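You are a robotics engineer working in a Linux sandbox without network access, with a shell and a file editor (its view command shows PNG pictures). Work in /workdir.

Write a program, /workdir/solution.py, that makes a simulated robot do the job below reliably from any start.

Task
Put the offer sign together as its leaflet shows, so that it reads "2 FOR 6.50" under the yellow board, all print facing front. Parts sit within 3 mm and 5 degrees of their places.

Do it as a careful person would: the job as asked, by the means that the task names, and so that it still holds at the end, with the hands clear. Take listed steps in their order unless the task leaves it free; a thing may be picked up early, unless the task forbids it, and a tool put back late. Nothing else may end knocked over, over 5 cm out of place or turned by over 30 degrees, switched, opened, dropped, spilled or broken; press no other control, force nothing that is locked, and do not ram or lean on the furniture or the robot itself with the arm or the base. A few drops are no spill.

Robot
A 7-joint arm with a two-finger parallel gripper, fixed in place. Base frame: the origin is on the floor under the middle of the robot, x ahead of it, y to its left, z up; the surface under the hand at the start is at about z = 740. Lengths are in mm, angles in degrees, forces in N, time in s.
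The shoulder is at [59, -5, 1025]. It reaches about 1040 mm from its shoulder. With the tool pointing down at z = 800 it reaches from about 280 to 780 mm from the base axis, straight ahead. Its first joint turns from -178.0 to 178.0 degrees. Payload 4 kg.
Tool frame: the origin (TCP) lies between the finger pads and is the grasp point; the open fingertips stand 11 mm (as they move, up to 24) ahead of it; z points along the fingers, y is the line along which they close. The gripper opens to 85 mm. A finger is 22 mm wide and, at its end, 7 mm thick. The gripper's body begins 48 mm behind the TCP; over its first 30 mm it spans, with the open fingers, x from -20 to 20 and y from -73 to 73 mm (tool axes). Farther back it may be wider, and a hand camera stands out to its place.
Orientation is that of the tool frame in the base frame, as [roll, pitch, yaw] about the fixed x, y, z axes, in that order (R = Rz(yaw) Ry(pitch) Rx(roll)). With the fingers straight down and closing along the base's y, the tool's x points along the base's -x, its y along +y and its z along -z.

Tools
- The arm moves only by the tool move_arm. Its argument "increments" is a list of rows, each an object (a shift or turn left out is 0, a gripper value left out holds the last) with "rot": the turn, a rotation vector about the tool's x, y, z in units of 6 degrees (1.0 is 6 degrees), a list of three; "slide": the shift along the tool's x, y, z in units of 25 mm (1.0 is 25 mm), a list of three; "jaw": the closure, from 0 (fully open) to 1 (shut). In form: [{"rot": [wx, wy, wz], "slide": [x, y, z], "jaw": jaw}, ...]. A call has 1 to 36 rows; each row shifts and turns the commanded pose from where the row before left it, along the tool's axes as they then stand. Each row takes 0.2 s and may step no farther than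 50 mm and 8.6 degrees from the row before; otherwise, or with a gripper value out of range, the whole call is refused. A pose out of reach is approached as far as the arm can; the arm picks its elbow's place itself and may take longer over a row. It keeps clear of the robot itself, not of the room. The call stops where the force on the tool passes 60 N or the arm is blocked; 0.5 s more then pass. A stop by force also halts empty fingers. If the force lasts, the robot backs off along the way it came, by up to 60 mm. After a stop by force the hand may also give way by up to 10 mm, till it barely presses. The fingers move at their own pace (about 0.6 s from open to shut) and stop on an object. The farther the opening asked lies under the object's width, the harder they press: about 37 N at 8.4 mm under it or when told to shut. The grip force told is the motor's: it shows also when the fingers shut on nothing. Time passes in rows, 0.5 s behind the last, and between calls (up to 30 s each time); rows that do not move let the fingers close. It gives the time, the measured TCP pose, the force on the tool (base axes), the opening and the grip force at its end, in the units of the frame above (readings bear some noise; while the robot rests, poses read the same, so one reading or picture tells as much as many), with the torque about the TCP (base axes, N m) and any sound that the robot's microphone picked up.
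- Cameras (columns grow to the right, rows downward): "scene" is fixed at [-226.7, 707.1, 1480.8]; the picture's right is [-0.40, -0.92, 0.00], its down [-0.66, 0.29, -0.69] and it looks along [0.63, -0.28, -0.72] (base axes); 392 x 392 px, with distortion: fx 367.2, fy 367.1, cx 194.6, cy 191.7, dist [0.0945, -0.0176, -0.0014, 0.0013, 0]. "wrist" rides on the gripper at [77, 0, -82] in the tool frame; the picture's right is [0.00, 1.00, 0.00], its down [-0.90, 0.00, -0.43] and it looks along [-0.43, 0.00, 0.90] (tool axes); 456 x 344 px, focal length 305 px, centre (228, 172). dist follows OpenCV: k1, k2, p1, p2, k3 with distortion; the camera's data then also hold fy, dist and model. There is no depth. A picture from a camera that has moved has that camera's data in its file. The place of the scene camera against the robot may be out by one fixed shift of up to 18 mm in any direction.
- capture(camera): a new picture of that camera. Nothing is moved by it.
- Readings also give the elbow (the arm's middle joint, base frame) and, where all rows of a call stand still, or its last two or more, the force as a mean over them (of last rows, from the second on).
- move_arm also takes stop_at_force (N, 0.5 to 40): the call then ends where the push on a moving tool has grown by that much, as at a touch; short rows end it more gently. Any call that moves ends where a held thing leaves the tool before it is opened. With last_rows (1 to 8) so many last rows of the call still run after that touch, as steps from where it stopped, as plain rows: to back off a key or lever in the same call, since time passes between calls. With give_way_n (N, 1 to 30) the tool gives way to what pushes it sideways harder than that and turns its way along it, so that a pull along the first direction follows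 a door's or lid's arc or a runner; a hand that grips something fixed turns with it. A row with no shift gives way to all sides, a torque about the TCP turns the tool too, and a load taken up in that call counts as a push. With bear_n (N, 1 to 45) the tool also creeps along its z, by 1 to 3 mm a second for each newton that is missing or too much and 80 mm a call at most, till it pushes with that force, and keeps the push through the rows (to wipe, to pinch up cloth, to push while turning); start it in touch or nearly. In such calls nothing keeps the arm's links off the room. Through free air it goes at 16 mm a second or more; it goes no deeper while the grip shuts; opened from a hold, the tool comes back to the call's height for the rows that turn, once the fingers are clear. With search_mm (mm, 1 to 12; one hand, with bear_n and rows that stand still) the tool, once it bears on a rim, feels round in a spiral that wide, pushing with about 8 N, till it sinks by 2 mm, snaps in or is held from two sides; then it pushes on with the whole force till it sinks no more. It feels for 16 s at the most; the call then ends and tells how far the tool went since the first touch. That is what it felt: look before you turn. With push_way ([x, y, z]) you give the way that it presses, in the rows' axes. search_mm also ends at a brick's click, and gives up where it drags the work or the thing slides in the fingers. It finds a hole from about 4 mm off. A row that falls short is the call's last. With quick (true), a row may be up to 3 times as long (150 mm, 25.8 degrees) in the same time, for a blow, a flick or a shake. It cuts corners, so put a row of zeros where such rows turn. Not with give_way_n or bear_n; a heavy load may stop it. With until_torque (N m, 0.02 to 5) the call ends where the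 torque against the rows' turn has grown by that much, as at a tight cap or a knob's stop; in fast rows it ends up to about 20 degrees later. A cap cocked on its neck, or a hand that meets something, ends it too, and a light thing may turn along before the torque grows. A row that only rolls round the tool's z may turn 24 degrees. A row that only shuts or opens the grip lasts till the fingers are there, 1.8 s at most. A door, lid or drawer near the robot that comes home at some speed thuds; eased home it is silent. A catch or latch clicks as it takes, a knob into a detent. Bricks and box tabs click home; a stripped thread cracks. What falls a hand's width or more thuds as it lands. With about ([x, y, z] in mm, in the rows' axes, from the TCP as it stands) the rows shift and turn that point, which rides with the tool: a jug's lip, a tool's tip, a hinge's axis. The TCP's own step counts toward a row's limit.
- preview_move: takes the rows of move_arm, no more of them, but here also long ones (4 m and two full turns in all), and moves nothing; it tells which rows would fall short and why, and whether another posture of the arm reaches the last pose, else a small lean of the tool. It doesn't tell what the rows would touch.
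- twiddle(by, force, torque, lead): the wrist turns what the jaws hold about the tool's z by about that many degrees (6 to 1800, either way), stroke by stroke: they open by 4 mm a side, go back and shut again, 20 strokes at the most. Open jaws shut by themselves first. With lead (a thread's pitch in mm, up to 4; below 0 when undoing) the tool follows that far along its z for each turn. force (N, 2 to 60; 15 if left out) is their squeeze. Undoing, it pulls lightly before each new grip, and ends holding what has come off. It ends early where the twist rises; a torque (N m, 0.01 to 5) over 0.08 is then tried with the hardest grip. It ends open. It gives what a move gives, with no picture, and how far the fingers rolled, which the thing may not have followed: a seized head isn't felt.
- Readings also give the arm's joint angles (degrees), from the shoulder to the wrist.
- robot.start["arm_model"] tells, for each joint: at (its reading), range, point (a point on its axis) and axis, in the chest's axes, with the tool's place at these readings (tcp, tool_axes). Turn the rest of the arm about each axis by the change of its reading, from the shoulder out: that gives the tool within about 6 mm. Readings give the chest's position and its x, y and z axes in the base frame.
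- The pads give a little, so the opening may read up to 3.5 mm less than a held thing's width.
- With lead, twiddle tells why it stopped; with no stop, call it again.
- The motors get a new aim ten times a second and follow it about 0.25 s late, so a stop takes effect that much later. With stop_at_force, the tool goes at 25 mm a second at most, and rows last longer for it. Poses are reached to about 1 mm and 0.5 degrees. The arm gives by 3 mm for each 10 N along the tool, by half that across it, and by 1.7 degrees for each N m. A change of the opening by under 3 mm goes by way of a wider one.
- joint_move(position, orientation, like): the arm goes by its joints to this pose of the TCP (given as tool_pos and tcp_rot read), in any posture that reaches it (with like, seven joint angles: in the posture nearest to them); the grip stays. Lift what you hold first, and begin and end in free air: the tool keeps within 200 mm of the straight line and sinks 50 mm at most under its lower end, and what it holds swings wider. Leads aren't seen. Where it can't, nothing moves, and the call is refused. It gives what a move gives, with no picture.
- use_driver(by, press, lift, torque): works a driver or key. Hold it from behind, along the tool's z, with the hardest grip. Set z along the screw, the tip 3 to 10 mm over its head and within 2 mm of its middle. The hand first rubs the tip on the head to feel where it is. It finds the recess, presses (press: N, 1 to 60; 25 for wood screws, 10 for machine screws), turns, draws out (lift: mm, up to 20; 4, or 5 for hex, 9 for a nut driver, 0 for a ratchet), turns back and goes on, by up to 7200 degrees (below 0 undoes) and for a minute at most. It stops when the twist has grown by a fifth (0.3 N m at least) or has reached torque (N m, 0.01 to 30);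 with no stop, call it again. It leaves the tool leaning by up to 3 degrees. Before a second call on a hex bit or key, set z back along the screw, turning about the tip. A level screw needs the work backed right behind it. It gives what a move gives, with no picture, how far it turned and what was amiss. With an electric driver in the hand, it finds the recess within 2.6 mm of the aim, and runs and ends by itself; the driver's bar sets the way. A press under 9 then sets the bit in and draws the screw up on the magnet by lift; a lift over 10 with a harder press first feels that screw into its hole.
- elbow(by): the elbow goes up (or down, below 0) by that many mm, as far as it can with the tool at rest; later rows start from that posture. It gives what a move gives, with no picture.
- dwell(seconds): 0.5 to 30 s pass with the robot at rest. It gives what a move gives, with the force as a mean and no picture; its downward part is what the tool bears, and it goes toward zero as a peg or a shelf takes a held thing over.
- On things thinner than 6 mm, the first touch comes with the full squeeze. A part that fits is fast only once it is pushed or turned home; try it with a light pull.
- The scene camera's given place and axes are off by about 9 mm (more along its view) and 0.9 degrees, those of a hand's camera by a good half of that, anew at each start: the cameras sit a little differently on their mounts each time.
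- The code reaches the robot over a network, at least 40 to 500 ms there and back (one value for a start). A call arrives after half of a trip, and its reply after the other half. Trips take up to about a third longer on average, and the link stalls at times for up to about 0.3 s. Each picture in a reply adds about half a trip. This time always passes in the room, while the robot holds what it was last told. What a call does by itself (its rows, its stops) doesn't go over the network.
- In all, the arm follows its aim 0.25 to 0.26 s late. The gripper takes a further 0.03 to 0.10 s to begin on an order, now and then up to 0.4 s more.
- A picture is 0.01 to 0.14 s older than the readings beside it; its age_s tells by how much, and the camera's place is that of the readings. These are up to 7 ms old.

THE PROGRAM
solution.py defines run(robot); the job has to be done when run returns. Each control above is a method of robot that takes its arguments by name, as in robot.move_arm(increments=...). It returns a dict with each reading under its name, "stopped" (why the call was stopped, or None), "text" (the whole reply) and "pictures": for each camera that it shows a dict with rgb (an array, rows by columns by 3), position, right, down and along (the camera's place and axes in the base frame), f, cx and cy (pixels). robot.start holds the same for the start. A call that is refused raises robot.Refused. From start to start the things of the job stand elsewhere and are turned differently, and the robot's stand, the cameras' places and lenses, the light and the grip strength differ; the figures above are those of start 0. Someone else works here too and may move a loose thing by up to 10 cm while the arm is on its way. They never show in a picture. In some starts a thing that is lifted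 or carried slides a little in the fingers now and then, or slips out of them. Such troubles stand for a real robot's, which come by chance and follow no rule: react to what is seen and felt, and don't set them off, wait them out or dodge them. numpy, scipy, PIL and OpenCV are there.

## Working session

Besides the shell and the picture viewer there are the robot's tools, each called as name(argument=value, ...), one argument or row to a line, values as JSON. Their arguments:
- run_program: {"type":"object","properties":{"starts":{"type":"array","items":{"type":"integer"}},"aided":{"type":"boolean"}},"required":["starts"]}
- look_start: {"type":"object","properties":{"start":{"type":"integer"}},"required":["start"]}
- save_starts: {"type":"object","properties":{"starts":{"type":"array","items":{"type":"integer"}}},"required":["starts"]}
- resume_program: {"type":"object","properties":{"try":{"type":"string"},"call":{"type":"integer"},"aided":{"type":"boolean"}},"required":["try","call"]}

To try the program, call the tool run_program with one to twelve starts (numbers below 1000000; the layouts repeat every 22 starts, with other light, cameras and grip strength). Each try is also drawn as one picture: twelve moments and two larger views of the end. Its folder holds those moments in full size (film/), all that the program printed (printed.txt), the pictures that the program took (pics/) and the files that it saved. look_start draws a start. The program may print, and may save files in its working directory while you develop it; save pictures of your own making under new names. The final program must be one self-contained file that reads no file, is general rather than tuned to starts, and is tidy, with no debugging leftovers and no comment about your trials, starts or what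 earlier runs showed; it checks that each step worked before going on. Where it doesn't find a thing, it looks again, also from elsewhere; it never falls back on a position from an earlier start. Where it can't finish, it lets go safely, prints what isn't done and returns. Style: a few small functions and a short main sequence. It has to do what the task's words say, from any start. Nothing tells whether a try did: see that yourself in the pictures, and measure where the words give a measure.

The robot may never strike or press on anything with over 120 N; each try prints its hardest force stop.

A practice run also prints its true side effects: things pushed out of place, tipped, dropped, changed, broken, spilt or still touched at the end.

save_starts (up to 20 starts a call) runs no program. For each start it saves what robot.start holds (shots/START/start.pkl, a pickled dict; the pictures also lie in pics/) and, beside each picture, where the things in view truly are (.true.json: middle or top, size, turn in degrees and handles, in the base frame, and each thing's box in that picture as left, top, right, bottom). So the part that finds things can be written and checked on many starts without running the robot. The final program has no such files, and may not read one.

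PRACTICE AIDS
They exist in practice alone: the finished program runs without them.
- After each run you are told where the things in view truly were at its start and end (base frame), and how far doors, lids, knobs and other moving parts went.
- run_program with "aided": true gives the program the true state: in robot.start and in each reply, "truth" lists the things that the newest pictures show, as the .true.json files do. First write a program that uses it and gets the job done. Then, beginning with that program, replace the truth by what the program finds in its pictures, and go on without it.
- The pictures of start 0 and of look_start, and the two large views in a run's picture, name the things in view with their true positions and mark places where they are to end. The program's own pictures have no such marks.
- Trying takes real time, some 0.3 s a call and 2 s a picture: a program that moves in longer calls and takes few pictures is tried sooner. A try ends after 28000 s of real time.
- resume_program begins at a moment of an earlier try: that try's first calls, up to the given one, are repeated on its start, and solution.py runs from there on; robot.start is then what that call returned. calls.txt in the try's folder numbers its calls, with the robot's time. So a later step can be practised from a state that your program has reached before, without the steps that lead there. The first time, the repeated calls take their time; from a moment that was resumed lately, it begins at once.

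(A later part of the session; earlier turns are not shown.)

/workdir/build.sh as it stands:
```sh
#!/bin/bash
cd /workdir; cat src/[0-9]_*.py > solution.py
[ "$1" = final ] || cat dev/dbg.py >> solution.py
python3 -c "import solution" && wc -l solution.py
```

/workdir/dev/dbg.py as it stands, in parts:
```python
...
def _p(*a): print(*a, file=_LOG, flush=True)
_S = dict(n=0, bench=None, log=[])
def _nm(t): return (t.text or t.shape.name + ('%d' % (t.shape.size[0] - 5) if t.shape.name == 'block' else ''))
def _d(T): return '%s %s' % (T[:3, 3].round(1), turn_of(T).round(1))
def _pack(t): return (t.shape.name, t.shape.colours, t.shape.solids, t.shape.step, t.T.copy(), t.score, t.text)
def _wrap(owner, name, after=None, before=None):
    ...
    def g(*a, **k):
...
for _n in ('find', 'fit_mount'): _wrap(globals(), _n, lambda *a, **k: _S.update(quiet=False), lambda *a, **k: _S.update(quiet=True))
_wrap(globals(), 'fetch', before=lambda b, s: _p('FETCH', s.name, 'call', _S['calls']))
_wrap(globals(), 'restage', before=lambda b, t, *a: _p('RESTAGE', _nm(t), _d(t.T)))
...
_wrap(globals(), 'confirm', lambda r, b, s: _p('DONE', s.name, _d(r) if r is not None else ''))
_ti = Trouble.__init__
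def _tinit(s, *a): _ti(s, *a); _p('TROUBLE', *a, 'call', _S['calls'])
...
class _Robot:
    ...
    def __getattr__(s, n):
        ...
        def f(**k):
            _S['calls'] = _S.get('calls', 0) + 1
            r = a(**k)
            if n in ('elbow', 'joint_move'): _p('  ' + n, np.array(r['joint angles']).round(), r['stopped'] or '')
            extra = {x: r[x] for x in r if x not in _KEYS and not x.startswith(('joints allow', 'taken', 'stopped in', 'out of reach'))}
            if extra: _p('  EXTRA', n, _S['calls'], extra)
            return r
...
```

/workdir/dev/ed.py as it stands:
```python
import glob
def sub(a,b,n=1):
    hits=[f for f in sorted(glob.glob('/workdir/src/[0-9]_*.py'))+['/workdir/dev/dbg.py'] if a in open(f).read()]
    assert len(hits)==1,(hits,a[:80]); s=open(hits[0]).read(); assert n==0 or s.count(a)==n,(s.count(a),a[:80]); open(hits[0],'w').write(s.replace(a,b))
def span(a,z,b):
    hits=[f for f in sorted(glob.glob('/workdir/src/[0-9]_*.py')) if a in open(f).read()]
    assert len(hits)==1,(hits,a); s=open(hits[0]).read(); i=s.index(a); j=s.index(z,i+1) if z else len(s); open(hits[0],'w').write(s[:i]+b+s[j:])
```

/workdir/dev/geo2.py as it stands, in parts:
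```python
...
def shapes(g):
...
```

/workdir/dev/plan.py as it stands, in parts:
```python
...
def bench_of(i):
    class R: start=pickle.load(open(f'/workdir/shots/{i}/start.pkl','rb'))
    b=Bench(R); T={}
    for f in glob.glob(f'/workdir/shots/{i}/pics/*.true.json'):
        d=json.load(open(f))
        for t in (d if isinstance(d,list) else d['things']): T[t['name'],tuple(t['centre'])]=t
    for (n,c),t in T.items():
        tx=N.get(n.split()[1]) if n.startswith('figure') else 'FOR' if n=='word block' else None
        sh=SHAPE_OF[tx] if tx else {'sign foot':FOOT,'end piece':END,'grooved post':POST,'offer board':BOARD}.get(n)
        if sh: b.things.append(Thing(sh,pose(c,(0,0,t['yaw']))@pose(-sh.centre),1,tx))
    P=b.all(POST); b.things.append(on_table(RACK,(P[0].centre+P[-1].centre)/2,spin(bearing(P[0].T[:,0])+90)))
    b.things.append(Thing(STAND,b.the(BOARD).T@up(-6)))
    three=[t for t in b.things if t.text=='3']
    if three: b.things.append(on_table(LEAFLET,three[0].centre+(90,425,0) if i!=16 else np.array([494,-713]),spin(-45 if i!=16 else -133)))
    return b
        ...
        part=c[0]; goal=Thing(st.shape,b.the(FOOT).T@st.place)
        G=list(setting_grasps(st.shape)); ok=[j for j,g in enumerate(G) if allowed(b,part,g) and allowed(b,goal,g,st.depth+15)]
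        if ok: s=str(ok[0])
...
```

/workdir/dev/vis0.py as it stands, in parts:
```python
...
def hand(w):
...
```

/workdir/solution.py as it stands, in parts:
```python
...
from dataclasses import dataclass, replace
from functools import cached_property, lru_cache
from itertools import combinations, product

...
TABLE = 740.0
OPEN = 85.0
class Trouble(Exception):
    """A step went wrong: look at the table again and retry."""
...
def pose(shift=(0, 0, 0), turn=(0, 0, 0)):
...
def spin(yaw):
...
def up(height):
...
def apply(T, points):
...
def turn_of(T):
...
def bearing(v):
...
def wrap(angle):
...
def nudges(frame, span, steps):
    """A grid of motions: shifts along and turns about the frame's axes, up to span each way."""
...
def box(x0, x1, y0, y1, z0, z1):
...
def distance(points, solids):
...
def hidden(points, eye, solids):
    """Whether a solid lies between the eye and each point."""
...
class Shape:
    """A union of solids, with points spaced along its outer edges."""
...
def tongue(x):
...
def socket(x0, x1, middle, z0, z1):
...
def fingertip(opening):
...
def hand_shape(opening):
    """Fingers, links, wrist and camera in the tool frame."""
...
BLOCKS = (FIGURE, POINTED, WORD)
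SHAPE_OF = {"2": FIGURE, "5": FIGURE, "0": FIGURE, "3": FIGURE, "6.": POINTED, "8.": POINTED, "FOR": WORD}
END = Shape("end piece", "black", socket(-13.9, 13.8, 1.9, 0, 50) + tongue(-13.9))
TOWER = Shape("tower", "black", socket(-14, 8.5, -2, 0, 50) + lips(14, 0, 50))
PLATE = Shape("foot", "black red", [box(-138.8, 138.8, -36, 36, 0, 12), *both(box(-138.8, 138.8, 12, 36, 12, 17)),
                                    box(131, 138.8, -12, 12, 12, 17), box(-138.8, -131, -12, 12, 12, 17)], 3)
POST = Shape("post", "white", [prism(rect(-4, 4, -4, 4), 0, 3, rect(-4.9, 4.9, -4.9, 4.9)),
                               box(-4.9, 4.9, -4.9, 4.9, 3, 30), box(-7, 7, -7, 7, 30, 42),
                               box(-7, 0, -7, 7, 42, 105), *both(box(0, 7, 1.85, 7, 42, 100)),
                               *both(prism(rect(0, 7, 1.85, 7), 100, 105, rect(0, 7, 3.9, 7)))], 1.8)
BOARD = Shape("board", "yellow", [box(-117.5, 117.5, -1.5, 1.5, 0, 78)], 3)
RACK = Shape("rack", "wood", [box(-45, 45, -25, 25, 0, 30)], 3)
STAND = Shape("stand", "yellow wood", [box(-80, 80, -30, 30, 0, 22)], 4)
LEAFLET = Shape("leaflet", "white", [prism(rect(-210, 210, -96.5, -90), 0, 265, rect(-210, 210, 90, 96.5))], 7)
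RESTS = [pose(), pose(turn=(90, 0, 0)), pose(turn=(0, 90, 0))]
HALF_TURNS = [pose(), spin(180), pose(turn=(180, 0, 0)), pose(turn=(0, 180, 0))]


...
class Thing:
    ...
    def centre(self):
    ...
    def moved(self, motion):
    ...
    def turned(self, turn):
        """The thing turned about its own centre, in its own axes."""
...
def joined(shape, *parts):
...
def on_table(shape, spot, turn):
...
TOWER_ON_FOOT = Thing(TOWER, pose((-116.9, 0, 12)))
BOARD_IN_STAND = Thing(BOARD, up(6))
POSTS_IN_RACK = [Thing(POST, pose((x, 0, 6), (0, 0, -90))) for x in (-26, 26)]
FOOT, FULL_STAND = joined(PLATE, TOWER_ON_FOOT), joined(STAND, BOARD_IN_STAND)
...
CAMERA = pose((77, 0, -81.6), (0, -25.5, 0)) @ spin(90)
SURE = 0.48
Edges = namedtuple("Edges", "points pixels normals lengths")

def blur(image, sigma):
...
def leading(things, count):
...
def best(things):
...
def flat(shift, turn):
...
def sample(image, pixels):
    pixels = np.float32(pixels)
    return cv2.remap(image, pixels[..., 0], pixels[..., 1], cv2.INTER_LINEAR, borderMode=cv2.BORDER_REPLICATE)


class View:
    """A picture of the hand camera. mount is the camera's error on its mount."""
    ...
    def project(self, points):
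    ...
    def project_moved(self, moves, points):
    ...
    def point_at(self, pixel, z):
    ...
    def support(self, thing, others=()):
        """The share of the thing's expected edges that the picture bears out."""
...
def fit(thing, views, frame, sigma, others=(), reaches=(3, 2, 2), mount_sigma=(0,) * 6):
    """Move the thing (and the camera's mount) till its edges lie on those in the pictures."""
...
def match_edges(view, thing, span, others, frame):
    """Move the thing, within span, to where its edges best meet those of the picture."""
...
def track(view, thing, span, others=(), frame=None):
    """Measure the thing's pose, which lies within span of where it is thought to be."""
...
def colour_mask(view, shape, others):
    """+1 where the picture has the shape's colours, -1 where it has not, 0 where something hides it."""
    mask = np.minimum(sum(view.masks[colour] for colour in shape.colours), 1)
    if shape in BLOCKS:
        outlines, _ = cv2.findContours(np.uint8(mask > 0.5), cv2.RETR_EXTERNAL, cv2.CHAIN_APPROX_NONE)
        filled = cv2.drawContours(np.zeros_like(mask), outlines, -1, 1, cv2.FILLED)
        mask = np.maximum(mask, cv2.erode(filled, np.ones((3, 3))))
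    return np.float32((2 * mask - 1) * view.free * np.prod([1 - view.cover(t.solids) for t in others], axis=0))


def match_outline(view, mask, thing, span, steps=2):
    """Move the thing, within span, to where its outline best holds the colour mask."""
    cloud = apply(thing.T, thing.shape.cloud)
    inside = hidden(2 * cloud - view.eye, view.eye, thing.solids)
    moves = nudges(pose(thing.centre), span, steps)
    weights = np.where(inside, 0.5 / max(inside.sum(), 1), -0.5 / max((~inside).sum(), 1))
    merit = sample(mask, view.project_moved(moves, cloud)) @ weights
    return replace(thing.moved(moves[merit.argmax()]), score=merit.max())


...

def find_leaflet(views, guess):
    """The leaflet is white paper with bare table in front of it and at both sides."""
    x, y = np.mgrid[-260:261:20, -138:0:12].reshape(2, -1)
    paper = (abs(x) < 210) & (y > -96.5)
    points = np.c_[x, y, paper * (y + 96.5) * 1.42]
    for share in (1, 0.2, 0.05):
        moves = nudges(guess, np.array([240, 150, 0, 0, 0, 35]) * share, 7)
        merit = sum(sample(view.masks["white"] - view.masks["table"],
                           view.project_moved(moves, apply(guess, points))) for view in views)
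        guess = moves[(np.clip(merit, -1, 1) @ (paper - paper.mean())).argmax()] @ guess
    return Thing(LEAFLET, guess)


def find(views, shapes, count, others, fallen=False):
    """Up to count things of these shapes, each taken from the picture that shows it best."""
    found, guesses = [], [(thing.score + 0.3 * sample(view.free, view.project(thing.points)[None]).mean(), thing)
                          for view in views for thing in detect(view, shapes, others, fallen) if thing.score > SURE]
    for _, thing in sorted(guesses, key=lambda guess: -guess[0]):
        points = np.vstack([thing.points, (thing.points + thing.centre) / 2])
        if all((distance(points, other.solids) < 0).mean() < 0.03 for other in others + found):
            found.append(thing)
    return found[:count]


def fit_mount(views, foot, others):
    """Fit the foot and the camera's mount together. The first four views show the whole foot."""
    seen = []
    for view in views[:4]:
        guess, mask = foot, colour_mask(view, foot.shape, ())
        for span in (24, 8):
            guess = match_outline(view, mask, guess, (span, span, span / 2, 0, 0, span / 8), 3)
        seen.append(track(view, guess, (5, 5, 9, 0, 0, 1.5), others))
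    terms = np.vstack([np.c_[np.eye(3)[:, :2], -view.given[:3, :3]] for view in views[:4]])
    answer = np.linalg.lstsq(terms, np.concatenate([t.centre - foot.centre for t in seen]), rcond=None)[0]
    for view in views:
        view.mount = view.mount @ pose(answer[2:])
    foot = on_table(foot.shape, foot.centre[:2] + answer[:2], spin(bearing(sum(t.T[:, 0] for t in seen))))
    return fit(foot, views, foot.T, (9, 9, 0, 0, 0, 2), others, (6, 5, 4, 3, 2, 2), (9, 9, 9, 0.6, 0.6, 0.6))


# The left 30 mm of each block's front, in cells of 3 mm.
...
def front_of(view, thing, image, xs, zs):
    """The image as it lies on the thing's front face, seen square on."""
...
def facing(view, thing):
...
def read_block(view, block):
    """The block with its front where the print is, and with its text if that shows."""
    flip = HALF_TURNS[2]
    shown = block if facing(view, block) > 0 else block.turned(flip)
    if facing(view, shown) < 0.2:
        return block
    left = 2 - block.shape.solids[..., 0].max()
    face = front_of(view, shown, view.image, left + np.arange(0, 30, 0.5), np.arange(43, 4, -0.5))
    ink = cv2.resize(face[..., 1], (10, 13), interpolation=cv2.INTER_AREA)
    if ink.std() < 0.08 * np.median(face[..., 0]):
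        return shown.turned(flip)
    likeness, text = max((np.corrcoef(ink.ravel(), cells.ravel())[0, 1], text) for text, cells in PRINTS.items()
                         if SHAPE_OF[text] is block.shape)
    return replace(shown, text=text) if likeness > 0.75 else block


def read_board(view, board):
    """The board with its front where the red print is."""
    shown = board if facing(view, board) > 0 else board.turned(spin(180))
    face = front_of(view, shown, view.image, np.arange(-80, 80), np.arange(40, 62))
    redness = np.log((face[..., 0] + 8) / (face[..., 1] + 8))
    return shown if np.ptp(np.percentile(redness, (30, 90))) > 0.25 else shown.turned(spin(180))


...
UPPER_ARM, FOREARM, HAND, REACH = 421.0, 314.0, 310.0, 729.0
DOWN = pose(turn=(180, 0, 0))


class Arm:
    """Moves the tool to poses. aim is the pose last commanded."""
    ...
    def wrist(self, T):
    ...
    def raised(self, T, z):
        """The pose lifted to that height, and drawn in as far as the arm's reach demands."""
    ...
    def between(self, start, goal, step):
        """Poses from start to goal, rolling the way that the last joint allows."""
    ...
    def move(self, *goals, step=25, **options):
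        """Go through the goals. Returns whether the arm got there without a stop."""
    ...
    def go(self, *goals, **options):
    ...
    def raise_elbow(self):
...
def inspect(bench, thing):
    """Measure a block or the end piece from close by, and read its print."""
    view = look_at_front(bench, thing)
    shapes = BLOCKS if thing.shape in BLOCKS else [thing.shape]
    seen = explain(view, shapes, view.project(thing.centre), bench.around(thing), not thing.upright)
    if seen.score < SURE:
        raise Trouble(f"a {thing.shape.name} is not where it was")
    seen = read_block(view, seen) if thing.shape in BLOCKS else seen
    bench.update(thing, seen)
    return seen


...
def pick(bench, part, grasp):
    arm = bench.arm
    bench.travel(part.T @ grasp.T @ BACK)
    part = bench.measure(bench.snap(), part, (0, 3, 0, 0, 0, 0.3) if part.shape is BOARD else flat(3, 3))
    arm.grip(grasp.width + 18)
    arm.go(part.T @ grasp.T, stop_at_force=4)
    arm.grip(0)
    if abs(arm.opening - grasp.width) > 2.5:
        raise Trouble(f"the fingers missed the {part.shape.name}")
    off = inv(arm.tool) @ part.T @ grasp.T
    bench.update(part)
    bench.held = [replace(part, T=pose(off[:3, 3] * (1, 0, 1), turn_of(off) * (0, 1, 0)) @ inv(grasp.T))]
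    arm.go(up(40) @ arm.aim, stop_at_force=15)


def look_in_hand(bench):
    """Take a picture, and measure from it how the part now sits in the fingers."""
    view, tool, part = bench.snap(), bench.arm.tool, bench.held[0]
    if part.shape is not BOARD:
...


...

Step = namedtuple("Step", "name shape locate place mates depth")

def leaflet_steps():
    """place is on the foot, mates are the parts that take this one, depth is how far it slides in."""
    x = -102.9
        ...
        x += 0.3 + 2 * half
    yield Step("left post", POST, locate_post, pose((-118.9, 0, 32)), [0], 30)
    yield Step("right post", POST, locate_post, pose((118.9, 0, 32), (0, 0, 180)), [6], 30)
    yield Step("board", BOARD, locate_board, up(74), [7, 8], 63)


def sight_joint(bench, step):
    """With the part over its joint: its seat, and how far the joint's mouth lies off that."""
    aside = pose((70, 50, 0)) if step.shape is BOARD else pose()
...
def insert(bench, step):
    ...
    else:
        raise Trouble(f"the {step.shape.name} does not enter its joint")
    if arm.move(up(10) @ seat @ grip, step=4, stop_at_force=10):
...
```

View /workdir/pics/a.png

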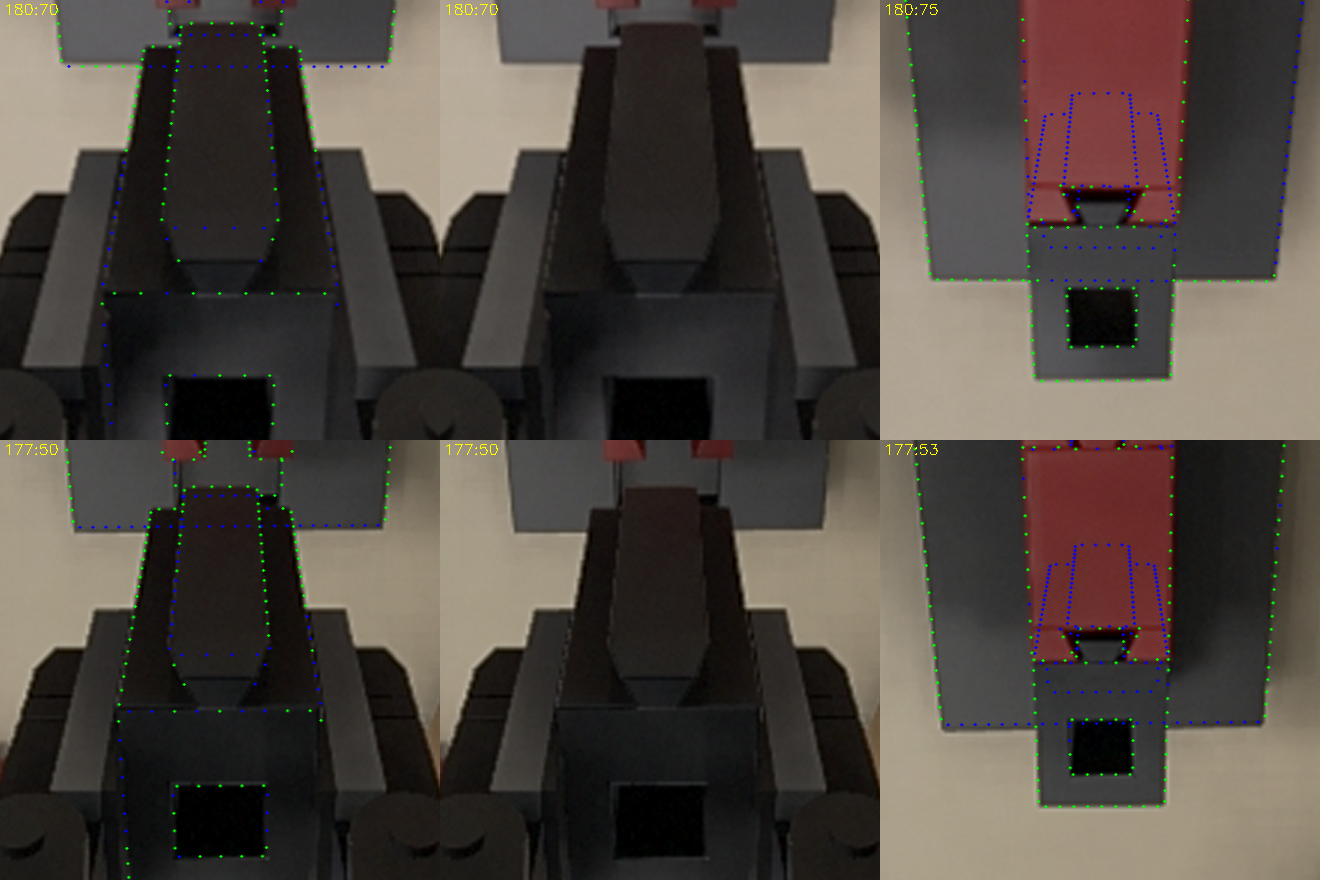

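```bash
cd /workdir && python3 - <<'E'
exec(open('dev/ed.py').read())
# ---- geometry
sub("from functools import cached_property, lru_cache\n","from functools import cached_property, lru_cache, partial\n")
sub("socket(-13.9, 13.8, 1.9, 0, 50) + tongue(-13.9))","socket(-13.9, 13.8, 1.9, 0, 50) + tongue(-13.9) + [box(-5, 9, -7, 7, 0, 18)])")
sub('Shape("stand", "yellow wood"','Shape("stand", "wood yellow"')
sub("""RESTS = [pose(), pose(turn=(90, 0, 0)), pose(turn=(0, 90, 0))]
HALF_TURNS = [pose(), spin(180), pose(turn=(180, 0, 0)), pose(turn=(0, 180, 0))]
""","""DOWN = pose(turn=(180, 0, 0))
SQUARE_TURNS = [pose(turn=turn) for turn in Rotation.create_group("O").as_rotvec(degrees=True)]
""")
sub("""729.0
DOWN = pose(turn=(180, 0, 0))
""","729.0\n")
# ---- vision
sub("""    pixels = np.float32(pixels)
    return cv2.remap(image, pixels[..., 0], pixels[..., 1], cv2.INTER_LINEAR, borderMode=cv2.BORDER_REPLICATE)
""","""    return np.concatenate([cv2.remap(image, rows, None, cv2.INTER_LINEAR, borderMode=cv2.BORDER_REPLICATE)
                           for rows in np.array_split(np.float32(pixels), len(pixels) // 30000 + 1)])
""")
sub("    if shape in BLOCKS:\n        outlines","    if shape in (*BLOCKS, BOARD):\n        outlines")
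span("def match_outline(","def find_leaflet(",'''def match_outline(masks, thing, span, steps=2):
    """Move the thing, within span, to where its outline best holds each view's colour mask."""
    cloud, moves, merit = apply(thing.T, thing.shape.cloud), nudges(pose(thing.centre), span, steps), 0
    for view, mask in masks.items():
        inside = hidden(2 * cloud - view.eye, view.eye, thing.solids)
        weights = np.where(inside, 0.5 / max(inside.sum(), 1), -0.5 / max((~inside).sum(), 1))
        merit += sample(mask, view.project_moved(moves, cloud)) @ weights / len(masks)
    return replace(thing.moved(moves[merit.argmax()]), score=merit.max())


def explain(view, shapes, pixel, others=()):
    """The shape and pose of a standing thing that best explain the picture around this pixel."""
    masks, guesses, size = {view: colour_mask(view, shapes[0], others)}, [], shapes[0].size.max()
    reach, steps, keep = (size * 0.45 - 10, 7, 2) if size > 80 else (8, 2, 12)
    for shape, yaw in product(shapes, range(0, 180, 15)):
        spot = view.point_at(pixel, TABLE + shape.centre[2])
        guess = match_outline(masks, on_table(shape, spot, spin(yaw)), flat(reach, 0), steps)
        guesses.append(match_outline(masks, guess, flat(reach / 4, 6 * (size > 80))))
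    span = flat(7, 400 / size)
    guesses = [match_edges(view, match_outline(masks, guess, flat(reach / 10, 2)).turned(spin(yaw)), span, others,
                           pose(guess.centre)) for guess, yaw in product(leading(guesses, keep), (0, 180))]
    things = [fit(guess, [view], pose(guess.centre), span, others) for guess in leading(guesses, 5)]
    return best(replace(t, score=(t.score + match_outline(masks, t, flat(0, 0)).score) / 2) for t in things)


def explain_fallen(masks, shape, spot, others):
    """The pose, any way up, of a thing near this spot that best explains several pictures."""
    views, reach = list(masks), shape.size.max() / 3.5
    turns = Rotation.random(400, random_state=0).as_rotvec(degrees=True)
    guesses = [match_outline(masks, Thing(shape, pose(spot, turn) @ pose(-shape.centre)), (reach, reach, 16, 0, 0, 0))
               for turn in turns]
    for share, keep in (1, 40), (0.7, 20), (0.5, 10), (0.3, 6), (0.15, 4):
        span = share * np.repeat([reach / 3, 12], 3)
        guesses = [match_outline(masks, guess, span, 1) for guess in leading(guesses, keep)]
    alike = [turn for turn in SQUARE_TURNS if np.allclose(abs(turn[:3, :3]) @ shape.size, shape.size, atol=12)]
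    things = [fit(match_outline(masks, guess.turned(turn), (2, 2, 2, 3, 3, 3), 1), views, pose(guess.centre),
                  (5, 5, 5, 8, 8, 8), others, (6, 4, 3, 2)) for guess, turn in product(guesses, alike)]
    return best(replace(t, score=np.mean([view.support(t, others) for view in views])) for t in things)


def patches(masks, shape, near):
    """Places where the views agree on the shape's colour, the likeliest first."""
    grid = np.mgrid[-360:361:5, -360:361:5, 3:80:8].T + (*near[:2], TABLE)
    votes = np.array([[sample(mask, view.project(level)) for level in grid] for view, mask in masks.items()])
    filled = np.maximum(votes.sum(0) / (abs(votes).sum(0) + 1), 0)
    sigma = np.median(shape.size) / 15
    blobs = np.array([blur(level, sigma) - blur(level, 4 * sigma) for level in filled])
    blobs /= 1 + (norm((grid - near)[..., :2], axis=-1) / 200) ** 2
    peaks = (blobs == maximum_filter(blobs, (21, 13, 13))) & (blobs > 0.08)
    return grid[peaks][np.argsort(-blobs[peaks])]


def detect(view, shapes, others=()):
    """Everything in the picture that might have one of these shapes, apart from the other things."""
    mask = np.maximum(colour_mask(view, shapes[0], others), 0)
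    size = np.sqrt(np.prod(np.sort(shapes[0].size)[1:]))
    sigma = size / 3.5 * view.focal / (view.eye[2] - TABLE)
    blobs = blur(mask, sigma) - 0.8 * blur(mask, 2 * sigma)
    peaks = (blobs == maximum_filter(blobs, int(2 * sigma) + 1)) & (blobs > 0.08)
    peaks &= blur(view.masks["table"], 2.5 * sigma) > 0.25
    pixels = sorted(np.argwhere(peaks), key=lambda p: -blobs[tuple(p)])[:10 if size < 60 else 4]
    return [explain(view, shapes, pixel[::-1], others) for pixel in pixels]


''')
sub("def find(views, shapes, count, others, fallen=False):","def find(views, shapes, count, others):")
sub("detect(view, shapes, others, fallen) if","detect(view, shapes, others) if")
span("def fit_mount(",None,'''def fit_mount(views, foot, others):
    """Fit the foot and the camera's mount together, from pictures that show the whole foot."""
    seen = []
    for view in views:
        view.mount, guess, masks = pose(), foot, {view: colour_mask(view, foot.shape, ())}
        for span in (24, 8):
            guess = match_outline(masks, guess, (span, span, span / 2, 0, 0, span / 8), 3)
        seen.append(track(view, guess, (5, 5, 9, 0, 0, 1.5), others))
    terms = np.vstack([np.c_[np.eye(3)[:, :2], -view.given[:3, :3]] for view in views])
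    answer = np.linalg.lstsq(terms, np.concatenate([t.centre - foot.centre for t in seen]), rcond=None)[0]
    for view in views:
        view.mount = pose(answer[2:])
    foot = on_table(foot.shape, foot.centre[:2] + answer[:2], spin(bearing(sum(t.T[:, 0] for t in seen))))
    foot = fit(foot, views, foot.T, flat(9, 2), others, (6, 5, 4, 3), (9, 9, 9, 0.6, 0.6, 0.6))
    return max(foot, foot.turned(spin(180)), key=lambda t: sum(view.support(t, others) for view in views))
''')
# ---- print
sub("    flip = HALF_TURNS[2]\n","")
sub("turned(flip)","turned(DOWN)",2)
span("def read_board(",None,'''def read_board(view, board, flip):
    """The board, flipped if need be so that its front is where the red print is."""
    shown = board if facing(view, board) > 0 else board.turned(flip)
    face = front_of(view, shown, view.image, np.arange(-80, 80), np.arange(28, 52))
    redness = np.log((face[..., 0] + 8) / (face[..., 1] + 8))
    return shown if np.ptp(np.percentile(redness, (25, 85))) > 0.25 else shown.turned(flip)

''')
E
cat > src/5_bench.py <<'E'

# ---------------------------------------------------------------- the table

class Bench:
    """What is known of the things on the table, and ways of moving and looking among them.

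    held lists the part in the hand, posed in the tool frame; left is that part where it left the hand.
    """

    def __init__(self, robot):
        self.robot, self.arm, self.mount = robot, Arm(robot), pose()
        self.things, self.views, self.area = [], [], []
        self.held, self.grasp, self.left = [], None, None
        self.sign, self.seated = FOOT, [TOWER_ON_FOOT]
        scene = robot.start["pictures"]["scene"]
        eye, along = np.array(scene["position"]), np.array(scene["along"])
        middle = eye + along * (TABLE - eye[2]) / along[2]
        self.ahead = pose((*self.arm.shoulder[:2], TABLE), (0, 0, bearing(middle - self.arm.shoulder)))

    def all(self, *shapes):
        return [thing for thing in self.things if thing.shape in shapes]

    def the(self, shape):
        if not self.all(shape):
            raise Trouble(f"no {shape.name} is in sight")
        return self.all(shape)[0]

    def update(self, old, *new):
        self.things = [thing for thing in self.things if thing is not old] + list(new)

    def around(self, *things):
        """Whatever else is on the table or in the hand."""
        return [t for t in self.things if t not in things] + [t.moved(self.arm.tool) for t in self.held]

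    def near_side(self, thing):
        """The bearing of that long side of the thing which faces the robot."""
        return bearing(thing.T[:, 1] * np.sign(thing.T[:3, 1] @ (self.arm.shoulder - thing.centre)))

    def clearance(self, T, opening=None, ignore=()):
        """The least gap between the table or its things and the hand with its load at this pose."""
        moving = [Thing(hand_shape(round(opening or self.arm.opening)), T)]
        moving += [t.moved(T) for t in self.held if t not in ignore]
        points, solids = np.vstack([t.points for t in moving]), np.vstack([t.solids for t in moving])
        gaps = [solids[..., 2].min() - TABLE]
        for thing in self.things:
            if thing not in ignore and norm(points - thing.centre, axis=1).min() < norm(thing.shape.size) / 2 + 40:
                gaps += [distance(points, thing.solids).min(), distance(thing.points, solids).min()]
        return min(gaps)

    def travel(self, goal):
        """Up, across and down: above the height of the blocks, and clear of all taller things."""
        arm = self.arm
        arm.raise_elbow()
        for z in np.arange(min(arm.aim[2, 3], goal[2, 3], TABLE + 400), TABLE + 480, 10):
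            start, end = arm.raised(arm.aim, z), arm.raised(goal, z)
            if all(self.clearance(T, ignore=self.things) > 56 and self.clearance(T) > 20
                   for T in arm.between(start, end, 20)):
                break
        arm.go(start, end, goal)

    def snap(self):
        return View(self.robot.capture(camera="wrist")["pictures"]["wrist"], self.arm.opening, self.mount)

    def look_from(self, T):
        self.travel(T)
        if not self.held and self.arm.opening < OPEN - 3:
            self.arm.grip(OPEN)
        return self.snap()

    def holding(self):
        """Whether the part is still between the fingers."""
        if self.held and not 0.5 < self.arm.opening / self.grasp.width < 1.6:
            self.left = self.held.pop().moved(self.arm.tool)
        return bool(self.held)

    def measure(self, view, thing, span, frame=None):
        """Update the thing's pose from this picture."""
        seen = track(view, thing, span, self.around(thing), frame)
        if seen.score < 0.4:
            raise Trouble(f"the {thing.shape.name} is not where it was")
        self.update(thing, seen)
        return seen

    def look_at(self, target, sides, slants=(25, 12, 0), away=230):
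        """A picture of the target from the first slant and side that the hand can get to."""
        def effort(T):
            return 3 * np.degrees(np.arccos(min(-T[2, 2], 1))) + 2 * len(self.arm.between(self.arm.aim, T, 50))

        from_robot = [(slant, bearing(self.arm.shoulder - target)) for slant in (10, 25, 40)]
        for slant, side in [*product(slants, sides), *from_robot]:
            eye = pose(target) @ spin(side) @ pose(turn=(0, slant, 0)) @ up(away) @ DOWN
            poses = [eye @ spin(roll) @ pose(turn=(pitch, 0, 0)) @ inv(CAMERA)
                     for roll, pitch in product(range(0, 360, 15), (-3, 14))]
            for T in sorted(filter(self.arm.reaches, poses), key=effort):
                if T[2, 2] < -0.65 and self.clearance(T, OPEN) > 25:
                    return self.look_from(T)
        raise Trouble("there is no way to get a close look")

    def overview(self, turn, lean):
        return self.ahead @ spin(turn) @ pose((420, 0, 700)) @ DOWN @ pose(turn=(0, lean, 0)) @ up(HAND)

    def survey(self, shift=0):
        """Look over the table and note where everything stands."""
        stations = zip(range(-48, 49, 12), [30, 10] * 5)
        views = [self.look_from(self.overview(turn + shift, lean)) for turn, lean in stations]
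        emptied = self.grasp and (self.held + [self.left])[0].shape is BOARD
        things = find(views, [self.sign], 1, [])
        things += find(views, [STAND if emptied else FULL_STAND], 1, things)
        if things:
            behind = pose((*things[-1].centre[:2], TABLE), (0, 0, bearing(things[-1].centre - self.arm.shoulder)))
            things.append(find_leaflet(views, behind @ pose((200, 0, 0), (0, 0, -90))))
        things += find(views, [RACK], 1, things)
        things += [post.moved(t.T) for t in things if t.shape is RACK and not emptied for post in POSTS_IN_RACK]
        things += find(views, BLOCKS, 7, things)
        if END not in [t.shape for t in self.seated + self.held]:
            things += find(views, [END], 1, things)
        self.views, self.things = views, things
        self.area += [t.points[:, :2] for t in things if t.score > CERTAIN]

    def calibrate(self):
        """Find how the camera sits on its mount, from pictures of the foot taken from all sides."""
        foot = self.the(self.sign)
        side, others = bearing(foot.centre - self.arm.shoulder), self.around(foot)
        views = [self.look_at(foot.centre, [side + turn], away=270) for turn in (-135, -45, 45, 135)]
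        foot = fit_mount(views, foot, others)
        views += [self.look_at(TOWER_ON_FOOT.moved(foot.T).centre, [side + turn], away=200) for turn in (90, -90)]
        if fit(foot, views, foot.T, flat(5, 1), others, (5, 4, 3, 2, 2), (5, 5, 5, 0.6, 0.6, 0.6)).score < 0.45:
            raise Trouble("the pictures of the foot do not agree")
        self.mount = views[0].mount
        self.survey()

E
cat > src/6_job.py <<'E'

# ---------------------------------------------------------------- finding the next part

def inspect(bench, thing):
    """Measure a standing block or end piece from close by, and read its print."""
    sides = bearing(-thing.T[:, 1]) + np.array([-20, 20, -45, 45])
    view = bench.look_at(thing.centre, sides, (35, 25, 17, 0, -20), 220)
    seen = explain(view, BLOCKS if thing.shape in BLOCKS else [END], view.project(thing.centre), bench.around(thing))
    if seen.score < SURE < CERTAIN < thing.score:
        raise Trouble(f"a {thing.shape.name} is not where it was")
    seen = read_block(view, seen) if thing.shape in BLOCKS and seen.score > CERTAIN else seen
    bench.update(thing, seen)
    return seen


def locate_block(bench, step):
    unread = [t for t in bench.all(*BLOCKS) if t.text in (None, step.name)]
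    for block in sorted(unread, key=lambda t: (not t.text, t.shape is not step.shape, bearing(t.centre))):
        for _ in range(2):
            block = block if block.text else inspect(bench, block)
        if block.text == step.name:
            return block


def locate_end(bench, step):
    for end in bench.all(END):
        end = inspect(bench, end)
        if end.score > CERTAIN:
            return end


def track_post(view, post, span, others):
    """Measure a standing post, and which way its groove faces."""
    return best(track(view, post.turned(spin(yaw)), span, others, post.T @ up(15)) for yaw in range(0, 360, 90))


def locate_post(bench, step):
    rack = bench.the(RACK)
    side = bearing(rack.centre - bench.arm.shoulder)
    view = bench.look_at(rack.centre + (0, 0, 50), side + np.array([150, -150]), away=250)
    rack = bench.measure(view, rack, flat(5, 3))
    posts = [track_post(view, post.moved(rack.T), (0.6, 0.6, 0, 2, 2, 4), [rack]) for post in POSTS_IN_RACK]
    bench.things = bench.around(*bench.all(POST)) + [post for post in posts if post.score > SURE]
    return next(iter(bench.all(POST)), None)


def locate_board(bench, step):
    full = bench.the(FULL_STAND)
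    view = bench.look_at(full.centre, [bench.near_side(full)], away=330)
    full = bench.measure(view, full, flat(5, 2))
    stand = Thing(STAND, full.T)
    board = track(view, BOARD_IN_STAND.moved(full.T), (5, 0.5, 0, 2, 0, 0.3), [stand], full.T @ up(14))
    board = read_board(view, board, spin(180))
    bench.update(full, stand, board)
    return board


def locate_in_joint(bench, step):
    """The part, if it is seen in its joint."""
    sign = bench.the(bench.sign)
    part = Thing(step.shape, sign.T @ step.place)
    sides = bench.near_side(sign) + np.array([0, 25, -25, 180])
    view = bench.look_at(part.centre, sides, (35, 25), 190 + step.shape.size.max() / 2)
    bench.measure(view, sign, flat(6, 2), part.T)
    part, span = Thing(step.shape, bench.the(bench.sign).T @ step.place), (2, 0.4, 14, 0.5, 1, 1.5)
    part = (track_post if step.shape is POST else track)(view, part, span, bench.things)
    if part.score > SURE:
        bench.things.append(part)
        return part


def read_fallen(bench, views, part):
    """Tell a fallen part's front from its back. A board that topples keeps its ends where they were."""
    views = sorted(views, key=lambda view: abs(facing(view, part)))
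    if part.shape is BOARD:
        swapped = bench.left and part.T[:, 0] @ bench.left.T[:, 0] < 0
        return read_board(views[-1], part.turned(spin(180)) if swapped else part, DOWN)
    for view in views if part.shape in BLOCKS else ():
        part = read_block(view, part)
    return part


def locate_fallen(bench, step):
    """The part, wherever and however it lies."""
    def masks(views):
        return {view: colour_mask(view, shape, patterned) for view in views}

    shape, sign = step.shape, bench.the(bench.sign)
    doubtful = [t for t in bench.all(*BLOCKS, END) if t.score < CERTAIN or t.shape is shape is END]
    others = bench.around(sign, *doubtful) + [t.moved(sign.T) for t in [Thing(PLATE, pose()), *bench.seated]]
    patterned = [t for t in others if t.shape not in (PLATE, RACK, STAND) or t.shape.colours[0] in shape.colours]
    for spot in patches(masks(bench.views), shape, (bench.left or sign).centre)[:3]:
        side = bearing(spot - bench.arm.shoulder)
        views = [bench.look_at(spot, [side + turn], (35, 25, 12, 0), 190 + 0.7 * shape.size.max())
                 for turn in (-135, -45, 45, 135)]
        part = read_fallen(bench, views, explain_fallen(masks(views), shape, spot, others))
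        if part.score > SURE and part.text in (None, step.name):
            bench.things = bench.around(*[t for t in doubtful if distance(t.points, part.solids).min() < 5]) + [part]
            return part


def locate(bench, step):
    for way in (locate_in_joint, locate_fallen, step.locate) if bench.left else (step.locate, locate_fallen):
        part = way(bench, step)
        if part:
            return part
    raise Trouble(f'the part "{step.name}" is not to be found')


# ---------------------------------------------------------------- handling

Grasp = namedtuple("Grasp", "T width")
BACK = up(-55)
SIDES = [spin(180), pose(), spin(90), spin(270), pose(turn=(90, 0, 0)), pose(turn=(-90, 0, 0))]


def steep(T):
    return T[2, 2] < -0.45


def grasps(part):
    """Tool poses in the part's axes, the one from its top with the camera over its tongue first."""
    shape = part.shape
    floor = part.solids[..., 2].min() + min(2, shape.size.min() / 8)
    levels = [shape.size[2] - 24] + [shape.centre[2]] * (shape is POST)
    for level, lean, side in product(levels, sorted(range(-165, 181, 15), key=abs), SIDES):
        across = abs(side[:3, 1]) > 0.5
        width = min(shape.size[across][0], OPEN)
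        tips = pose(np.where(across, shape.centre, (0, 0, level))) @ side @ DOWN @ pose(turn=(0, lean, 0)) @ up(6)
        if width < OPEN and steep(part.T @ tips):
            lowest = apply(part.T @ tips, box(-11.5, 11.5, -width / 2, width / 2, 0, 0))[:, 2].min()
            short = min(lowest - floor, 0) / (part.T @ tips)[2, 2]
            T = tips @ up(-short - fingertip(width))
            if short < 12 and distance(apply(inv(T), shape.points), hand_shape(round(width)).solids[4:]).min() > 0:
                yield Grasp(T, width)


def allowed(bench, part, goal, grasp, lift=40):
    """Whether the hand can come to this grasp with the part at the goal, and lift it from there."""
    T, ignore = goal @ grasp.T, [part] + bench.held
    way = [T, T @ up(-25), T @ BACK, up(lift) @ T]
    return (steep(T) and all(map(bench.arm.reaches, way)) and bench.clearance(T, grasp.width, ignore) > -1
            and all(bench.clearance(T, min(grasp.width + 18, OPEN), ignore) > 1.5 for T in way))


def free_spots(bench, part):
    """Bare places within easy reach, amid the things seen on the table and so away from its edge."""
    def margin(spot):
        return cv2.pointPolygonTest(area, tuple(spot[:2]), True)

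    area = cv2.convexHull(np.float32(np.vstack(bench.area)))
    solids = np.vstack([thing.solids for thing in bench.things if thing is not part])
    patch = np.mgrid[-4:5, -4:5, :1].reshape(3, -1).T
    patch = patch[norm(patch, axis=1) < 4.2] * (part.shape.size.max() / 8 + 2)
    spots = [apply(bench.ahead @ spin(turn), (radius, 0, 0))
             for turn, radius in product(range(-45, 46, 3), range(380, 681, 20))]
    for spot in sorted(spots, key=lambda spot: norm(spot - part.centre) - 2 * min(margin(spot), 60)):
        bare, seen = np.sum([[sample(mask, view.project(spot + patch)[None]).sum()
                              for mask in (view.masks["table"], view.free)] for view in bench.views], 0)
        if margin(spot) > 10 and bare > 0.8 * seen and distance(spot + patch + (0, 0, 8), solids).min() > 15:
            yield spot


def rests(bench, part):
    """Poses on the table: standing ready to be set in, or else lying ready to be stood up."""
    shape, spots = part.shape, list(free_spots(bench, part))[:40]
    yaws = sorted(range(0, 360, 20), key=lambda yaw: abs(wrap(yaw - bearing(part.T[:, 0]))))
    for spot, yaw in product(spots if shape in (*BLOCKS, END) else (), yaws):
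        goal = on_table(shape, spot, spin(yaw))
        if all(allowed(bench, part, goal.T @ spin(turn), next(grasps(goal))) for turn in (-15, 0, 15)):
            yield goal.T
    for spot, turn in product(spots, [turn for turn in SQUARE_TURNS if abs(turn[1, 2]) > 0.5]):
        yield on_table(shape, spot, spin(bearing(spot - bench.arm.shoulder)) @ turn).T


def plan(bench, step, part, choice):
    """One of these grasps and what to do with it: set the part in, or else put it down for a better grasp."""
    for yaw, grasp in product({POST: (0, 90, -90, 180), BOARD: (0, 180)}.get(part.shape, [0]), choice):
        place = step.place @ spin(yaw)
        sees_joint = part.shape in (POST, BOARD) or grasp.T[0, 0] + grasp.T[2, 2] < -1.99
        if sees_joint and allowed(bench, part, bench.the(bench.sign).T @ place, grasp, step.depth + HOVER):
            return grasp, partial(insert, bench, step._replace(place=place))
    for goal in rests(bench, part) if choice else ():
        for grasp in sorted(choice, key=lambda g: max((goal @ g.T)[2, 2], (part.T @ g.T)[2, 2]).round(2)):
            if allowed(bench, part, goal, grasp):
                return grasp, partial(set_down, bench, goal)
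    raise Trouble(f"the {part.shape.name} cannot be handled where it is")


def pick(bench, part, grasp):
    arm = bench.arm
    arm.grip(grasp.width + 18)
    bench.travel(part.T @ grasp.T @ BACK)
    part = bench.measure(bench.snap(), part, flat(3, 0.3 if part.shape is BOARD else 3))
    arm.go(part.T @ grasp.T, stop_at_force=4)
    arm.grip(0)
    if abs(arm.opening - grasp.width) > 2.5:
        raise Trouble(f"the fingers missed the {part.shape.name}")
    off = inv(arm.tool) @ part.T @ grasp.T
    bench.update(part)
    bench.held = [replace(part, T=pose(off[:3, 3] * (1, 0, 1), turn_of(off) * (0, 1, 0)) @ inv(grasp.T))]
    bench.grasp = grasp
    arm.go(up(40) @ arm.aim, stop_at_force=15)


def look_in_hand(bench):
    """Take a picture, and measure from it how the part now sits in the fingers."""
    if not bench.holding():
        raise Trouble("the part has slipped out of the fingers")
    view, tool, part = bench.snap(), bench.arm.tool, bench.held[0]
    if part.shape is not BOARD:
        bench.held = [track(view, part.moved(tool), (10, 0.3, 16, 0.2, 6, 0.2), frame=tool).moved(inv(tool))]
    return view


def release(bench):
    bench.left = bench.held.pop().moved(bench.arm.tool)
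    bench.arm.grip(bench.grasp.width + 18)
    bench.arm.go(bench.arm.aim @ BACK, step=10)


def set_down(bench, goal):
    """Put the held part on the table."""
    bench.travel(up(35) @ goal @ bench.grasp.T)
    look_in_hand(bench)
    bench.arm.move(up(-4) @ goal @ inv(bench.held[0].T), step=2, stop_at_force=3)
    if (bench.arm.tool @ bench.held[0].T - goal)[2, 3] > 8:
        raise Trouble("something is in the way on the table")
    release(bench)
    part = replace(bench.left, T=goal)
    bench.things.append(part)
    return inspect(bench, part) if part.upright else part


# ---------------------------------------------------------------- assembly

Step = namedtuple("Step", "name shape locate place mates depth")
HOVER = 20
PECKS = [(0, 0), (0, 0), (1.2, 0), (0, 1.2), (0, -1.2), (-1.2, 0), (2.4, 0), (-2.4, 0), (0, 2.4), (0, -2.4)]


def leaflet_steps():
    """place is on the foot, mates are the parts that take this one, depth is how far it slides in."""
    x = -102.9
    for index, name in enumerate(("2", "FOR", "6.", "5", "0", "end piece")):
        shape = SHAPE_OF.get(name, END)
        half = shape.solids[..., 0].max()
        yield Step(name, shape, locate_end if shape is END else locate_block, pose((x + 0.3 + half, 0, 12)), [index], 50)
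        x += 0.3 + 2 * half
    yield Step("left post", POST, locate_post, pose((-118.9, 0, 32)), [0], 30)
    yield Step("right post", POST, locate_post, pose((118.9, 0, 32), (0, 0, 180)), [6], 30)
    yield Step("board", BOARD, locate_board, up(74), [7, 8], 63)


def sight_joint(bench, step):
    """With the part over its joint: its seat, and how far the joint's mouth lies off that."""
    aside = pose((70, 50, 0)) if step.shape is BOARD else pose()
    over = up(step.depth + HOVER) @ bench.the(bench.sign).T @ step.place @ inv(bench.held[0].T)
    bench.travel(bench.arm.raised(min(over @ aside, over @ DOWN @ aside @ DOWN, key=lambda T: norm(bench.arm.wrist(T))), 0))
    view, sign = look_in_hand(bench), bench.the(bench.sign)
    sign = bench.measure(view, sign, flat(4, 1.5), sign.T @ step.place)
    parts, shifts = [part.moved(sign.T) for part in bench.seated], []
    for mate in [parts[index] for index in step.mates]:
        others = bench.around(sign) + [part for part in parts if part is not mate] + [Thing(PLATE, sign.T)]
        shifts.append(fit(mate, [view], sign.T, flat(0.5, 0), others).centre - mate.centre)
    return sign.T @ step.place, pose(np.mean(shifts, axis=0))


def insert(bench, step):
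    """Feel the held part into its joint, slide it home and let go. Returns the part as it is then seen."""
    arm, dovetail = bench.arm, step.shape not in (POST, BOARD)
    touch = 4 if step.shape is BOARD else 6
    for dx, dy in PECKS:
        seat, shift = sight_joint(bench, step)
        grip = inv(bench.held[0].T)
        mouth = shift @ seat @ pose((dx + 1.2 * dovetail, dy, step.depth)) @ grip
        arm.go(up(HOVER - 2) @ mouth, step=10)
        if arm.move(up(4) @ mouth, step=3, stop_at_force=touch) and arm.move(up(-10) @ mouth, step=1.2, stop_at_force=touch):
            break
        arm.go(up(12) @ arm.aim, step=4)
    else:
        raise Trouble(f"the {step.shape.name} does not enter its joint")
    for snug in (0.5, 1.5, 2.5) if step.shape is END else (0, 0):
        home = seat @ pose((-snug, 0, 0)) @ grip
        arm.move(up(9) @ home, step=4, stop_at_force=12)
        arm.move(up(-6) @ home, step=1.2, stop_at_force=8)
        if (arm.tool - home)[2, 3] < 3:
            break
    release(bench)
    return locate_in_joint(bench, step)


def in_place(bench, step, part):
    place = Thing(step.shape, bench.the(bench.sign).T @ step.place)
    return norm(part.centre - place.centre) < 3 and norm(turn_of(inv(place.T) @ part.T)) < 5


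def set_in(bench, step):
    """Handle the step's part till it is seen in its place; from then on it belongs to the sign."""
    part = plan(bench, step, bench.held[0].moved(bench.arm.tool), [bench.grasp])[1]() if bench.held else None
    for _ in range(6):
        part = part or locate(bench, step)
        if in_place(bench, step, part):
            break
        grasp, put = plan(bench, step, part, [g for g in grasps(part) if allowed(bench, part, part.T, g)])
        pick(bench, part, grasp)
        part = put()
    else:
        raise Trouble(f"the {step.shape.name} does not stay in its place")
    sign = bench.the(bench.sign)
    bench.seated.append(Thing(step.shape, step.place))
    bench.sign, bench.grasp, bench.left = joined(PLATE, *bench.seated), None, None
    bench.things = bench.around(sign, part) + [Thing(bench.sign, sign.T)]


def back_off(bench):
    if not bench.holding():
        bench.arm.grip(bench.arm.opening + 10)
    bench.arm.move(bench.arm.raised(bench.arm.aim, max(bench.arm.aim[2, 3], TABLE + 150)), stop_at_force=15)


def persist(bench, action, *arguments):
    """Do the action; where it goes wrong, look at the table again, from other places, and retry."""
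    for attempt in range(6):
        try:
            if attempt or not bench.things:
                back_off(bench)
                bench.survey(2 * attempt * (-1) ** attempt)
            return action(bench, *arguments)
        except (Trouble, bench.robot.Refused) as trouble:
            last = trouble
    raise Trouble(last)


def run(robot):
    bench = Bench(robot)
    persist(bench, Bench.calibrate)
    for step in leaflet_steps():
        persist(bench, set_in, step)
    bench.travel(bench.overview(0, 27))
E
python3 - <<'E'
import os; os.chdir('/workdir')
exec(open('dev/ed.py').read())
sub("SURE = 0.48\n","SURE, CERTAIN = 0.48, 0.62\n")
sub("""    part = bench.measure(bench.snap(), part, flat(3, 0.3 if part.shape is BOARD else 3))
""","""    span = (0, 3, 0, 0, 0, 0.3) if part.shape is BOARD else flat(3, 3)
    part = bench.measure(bench.snap(), part, span, pose(part.centre) @ spin(bearing(part.T[:, 0])))
""")
s=open('dev/dbg.py').read()
i=s.index("_wrap(globals(), 'fetch'"); j=s.index("_ti = Trouble")
s=s[:i]+'''_wrap(globals(), 'set_in', lambda r, b, s: _p('DONE', s.name), lambda b, s: (_S.update(step=s), _p('STEP', s.name, 'call', _S['calls'])))
_wrap(Bench, 'calibrate', lambda r, b: _p('MOUNT2', _d(b.mount)))
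_wrap(globals(), 'plan', lambda r, b, s, t, c: _p('  PLAN', _nm(t), _d(t.T), len(c), 'grasps ->', r[1].func.__qualname__, _d(r[1].args[1]) if isinstance(r[1].args[1], np.ndarray) else 'joint %.0f' % bearing(r[1].args[1].place[:, 0])))
def _picked(r, b, t, g):
    _p('  PICKED', _nm(t), 'grasp', _d(g.T), 'w', b.arm.opening, b.arm.reply['grasp_force'])
    if _S['step'].name in _DROPS: _DROPS.remove(_S['step'].name); _S['drop'] = True
_wrap(globals(), 'pick', _picked)
_wrap(globals(), 'sight_joint', lambda r, b, s: _p('    shift', r[0][:3, :3].T @ r[1][:3, 3]))
_wrap(globals(), 'release', before=lambda b: _p('  SEAT', _d(inv(b.the(b.sign).T @ _S['step'].place) @ b.arm.tool @ b.held[0].T)) if b.all(b.sign) else 0)
_wrap(globals(), 'locate_in_joint', lambda r, b, s: _p('  CHECK', s.name, '%.2f %s' % (r.score, _d(pose(-s.shape.centre) @ inv(b.the(b.sign).T @ s.place) @ r.T @ pose(s.shape.centre))) if r else 'absent'))
_wrap(globals(), 'patches', lambda r, m, s, n: _p('  PATCHES near', n.round(), r[:5].round().tolist()))
def _fallen(r, m, s, spot, o):
    _p('  FALLEN', _nm(r), '%.2f' % r.score, 'pics', [v.n for v in m], r.centre, 'up', r.T[2, :3])
    _S['log'] += [(v.n, 'fallen', _pack(r)) for v in m]
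    _pk.dump(([v.n for v in m], _pack(r), spot, [_pack(t) for t in o]), open('fallen%03d.pkl' % _S['n'], 'wb'))
_wrap(globals(), 'explain_fallen', _fallen)
_DROPS = []
'''+s[j:]
s=s.replace("""            r = a(**k)
""","""            if _S.get('drop') and n == 'move_arm' and len(k['increments']) > 6:
                rows = k['increments']; rng = np.random.default_rng(int(abs(rows[3]['slide'][0] + rows[-4]['slide'][2]) * 1e9))
                m = rng.integers(1, len(rows) - 2); rows[m]['jaw'] = max(0, 1 - (_S['w'] + 6) / 85); _S['drop'] = False
                a(increments=rows[:m + 3]); r = a(increments=[{}, {'jaw': 1}, {}]); _S['calls'] += 1
                r['stopped'] = 'INJECTED the held thing left the tool'
            else: r = a(**k)
            _S['w'] = r.get('gripper_width', _S.get('w'))
""")
open('dev/dbg.py','w').write(s)
s=open('dev/plan.py').read(); i=s.index("        G=list(setting")
s=s[:i]+'''        G=[g for g in grasps(part) if allowed(b,part,part.T,g)]
        ok=[g for g in G if (part.shape in (POST,BOARD) or g.T[0,0]+g.T[2,2]<-1.99) and allowed(b,part,goal.T,g,st.depth+HOVER)]
        s='%.0f'%np.degrees(np.arccos(min(1,-ok[0].T[2,2]))) if ok else 'R%d'%len(G)+('' if allowed(b,part,goal.T,next(grasps(goal)),st.depth+HOVER) else '!GOAL')
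        out.append(st.name[:5]+':'+s); b.things.remove(part)
    print(i,*out)
'''
open('dev/plan.py','w').write(s)
open('build.sh','w').write('''#!/bin/bash
cd /workdir; cat src/[0-9]_*.py > solution.py
[ "$1" = final ] || { cat dev/dbg.py >> solution.py; echo "$1" >> solution.py; }
python3 -c "import solution" && wc -l solution.py
''')
E
./build.sh && time python3 dev/plan.py
```

```text
1258 solution.py
0 2:0 FOR:0 6.:0 5:0 0:0 end p:0 left :0 right:0 board:0
1 2:0 FOR:R15 6.:R11 5:0 0:R17 end p:0 left :0 right:0 board:0
2 2:0 FOR:0 6.:0 5:R17 0:0 end p:R1 left :0 right:0 board:0
3 2:0 FOR:0 6.:0 5:0 0:R16 end p:R3 left :15 right:15 board:0
4 2:0 FOR:0 6.:R1 5:0 0:R2 end p:0 left :0 right:0 board:0
5 2:0 FOR:0 6.:0 5:R16 0:R9 end p:0 left :0 right:0 board:0
6 2:R12 FOR:R14 6.:0 5:0 0:R2 end p:R7 left :0 right:0 board:0
7 2:R18 FOR:0 6.:0 5:0 0:R2 end p:0 left :15 right:0 board:0
8 2:0 FOR:0 6.:R11 5:0 0:0 end p:0 left :0 right:0 board:0
9 2:0 FOR:0 6.:0 5:0 0:0 end p:0 left :0 right:15 board:0
10 2:0 FOR:0 6.:0 5:0 0:R5 end p:R2 left :0 right:0 board:0
11 2:0 FOR:0 6.:0 5:R3 0:0 end p:0 left :0 right:0 board:0
12 2:0 FOR:0 6.:0 5:0 0:0 end p:R4 left :0 right:0 board:0
13 2:0 FOR:R12 6.:0 5:0 0:R3 end p:R13 left :0 right:0 board:0
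14 2:0 FOR:0 6.:0 5:0 0:0 end p:R7 left :0 right:0 board:15
15 2:0 FOR:0 6.:0 5:R6 0:0 end p:0 left :0 right:0 board:30
16 2:0 FOR:0 6.:0 5:0 0:0 end p:0 left :15 right:15 board:0
17 2:R17 FOR:0 6.:R19 5:0 0:0 end p:R0 left :0 right:0 board:0
18 2:0 FOR:0 6.:0 5:0 0:R5 end p:0 left :0 right:0 board:0
19 2:R11 FOR:0 6.:0 5:R11 0:0 end p:R9 left :0 right:0 board:0
20 2:R12 FOR:R10 6.:0 5:0 0:0 end p:0 left :0 right:0 board:0
21 2:0 FOR:0 6.:0 5:R8 0:0 end p:0 left :0 right:0 board:15
real	0m14.678s
user	0m14.284s
sys	0m0.045s
```

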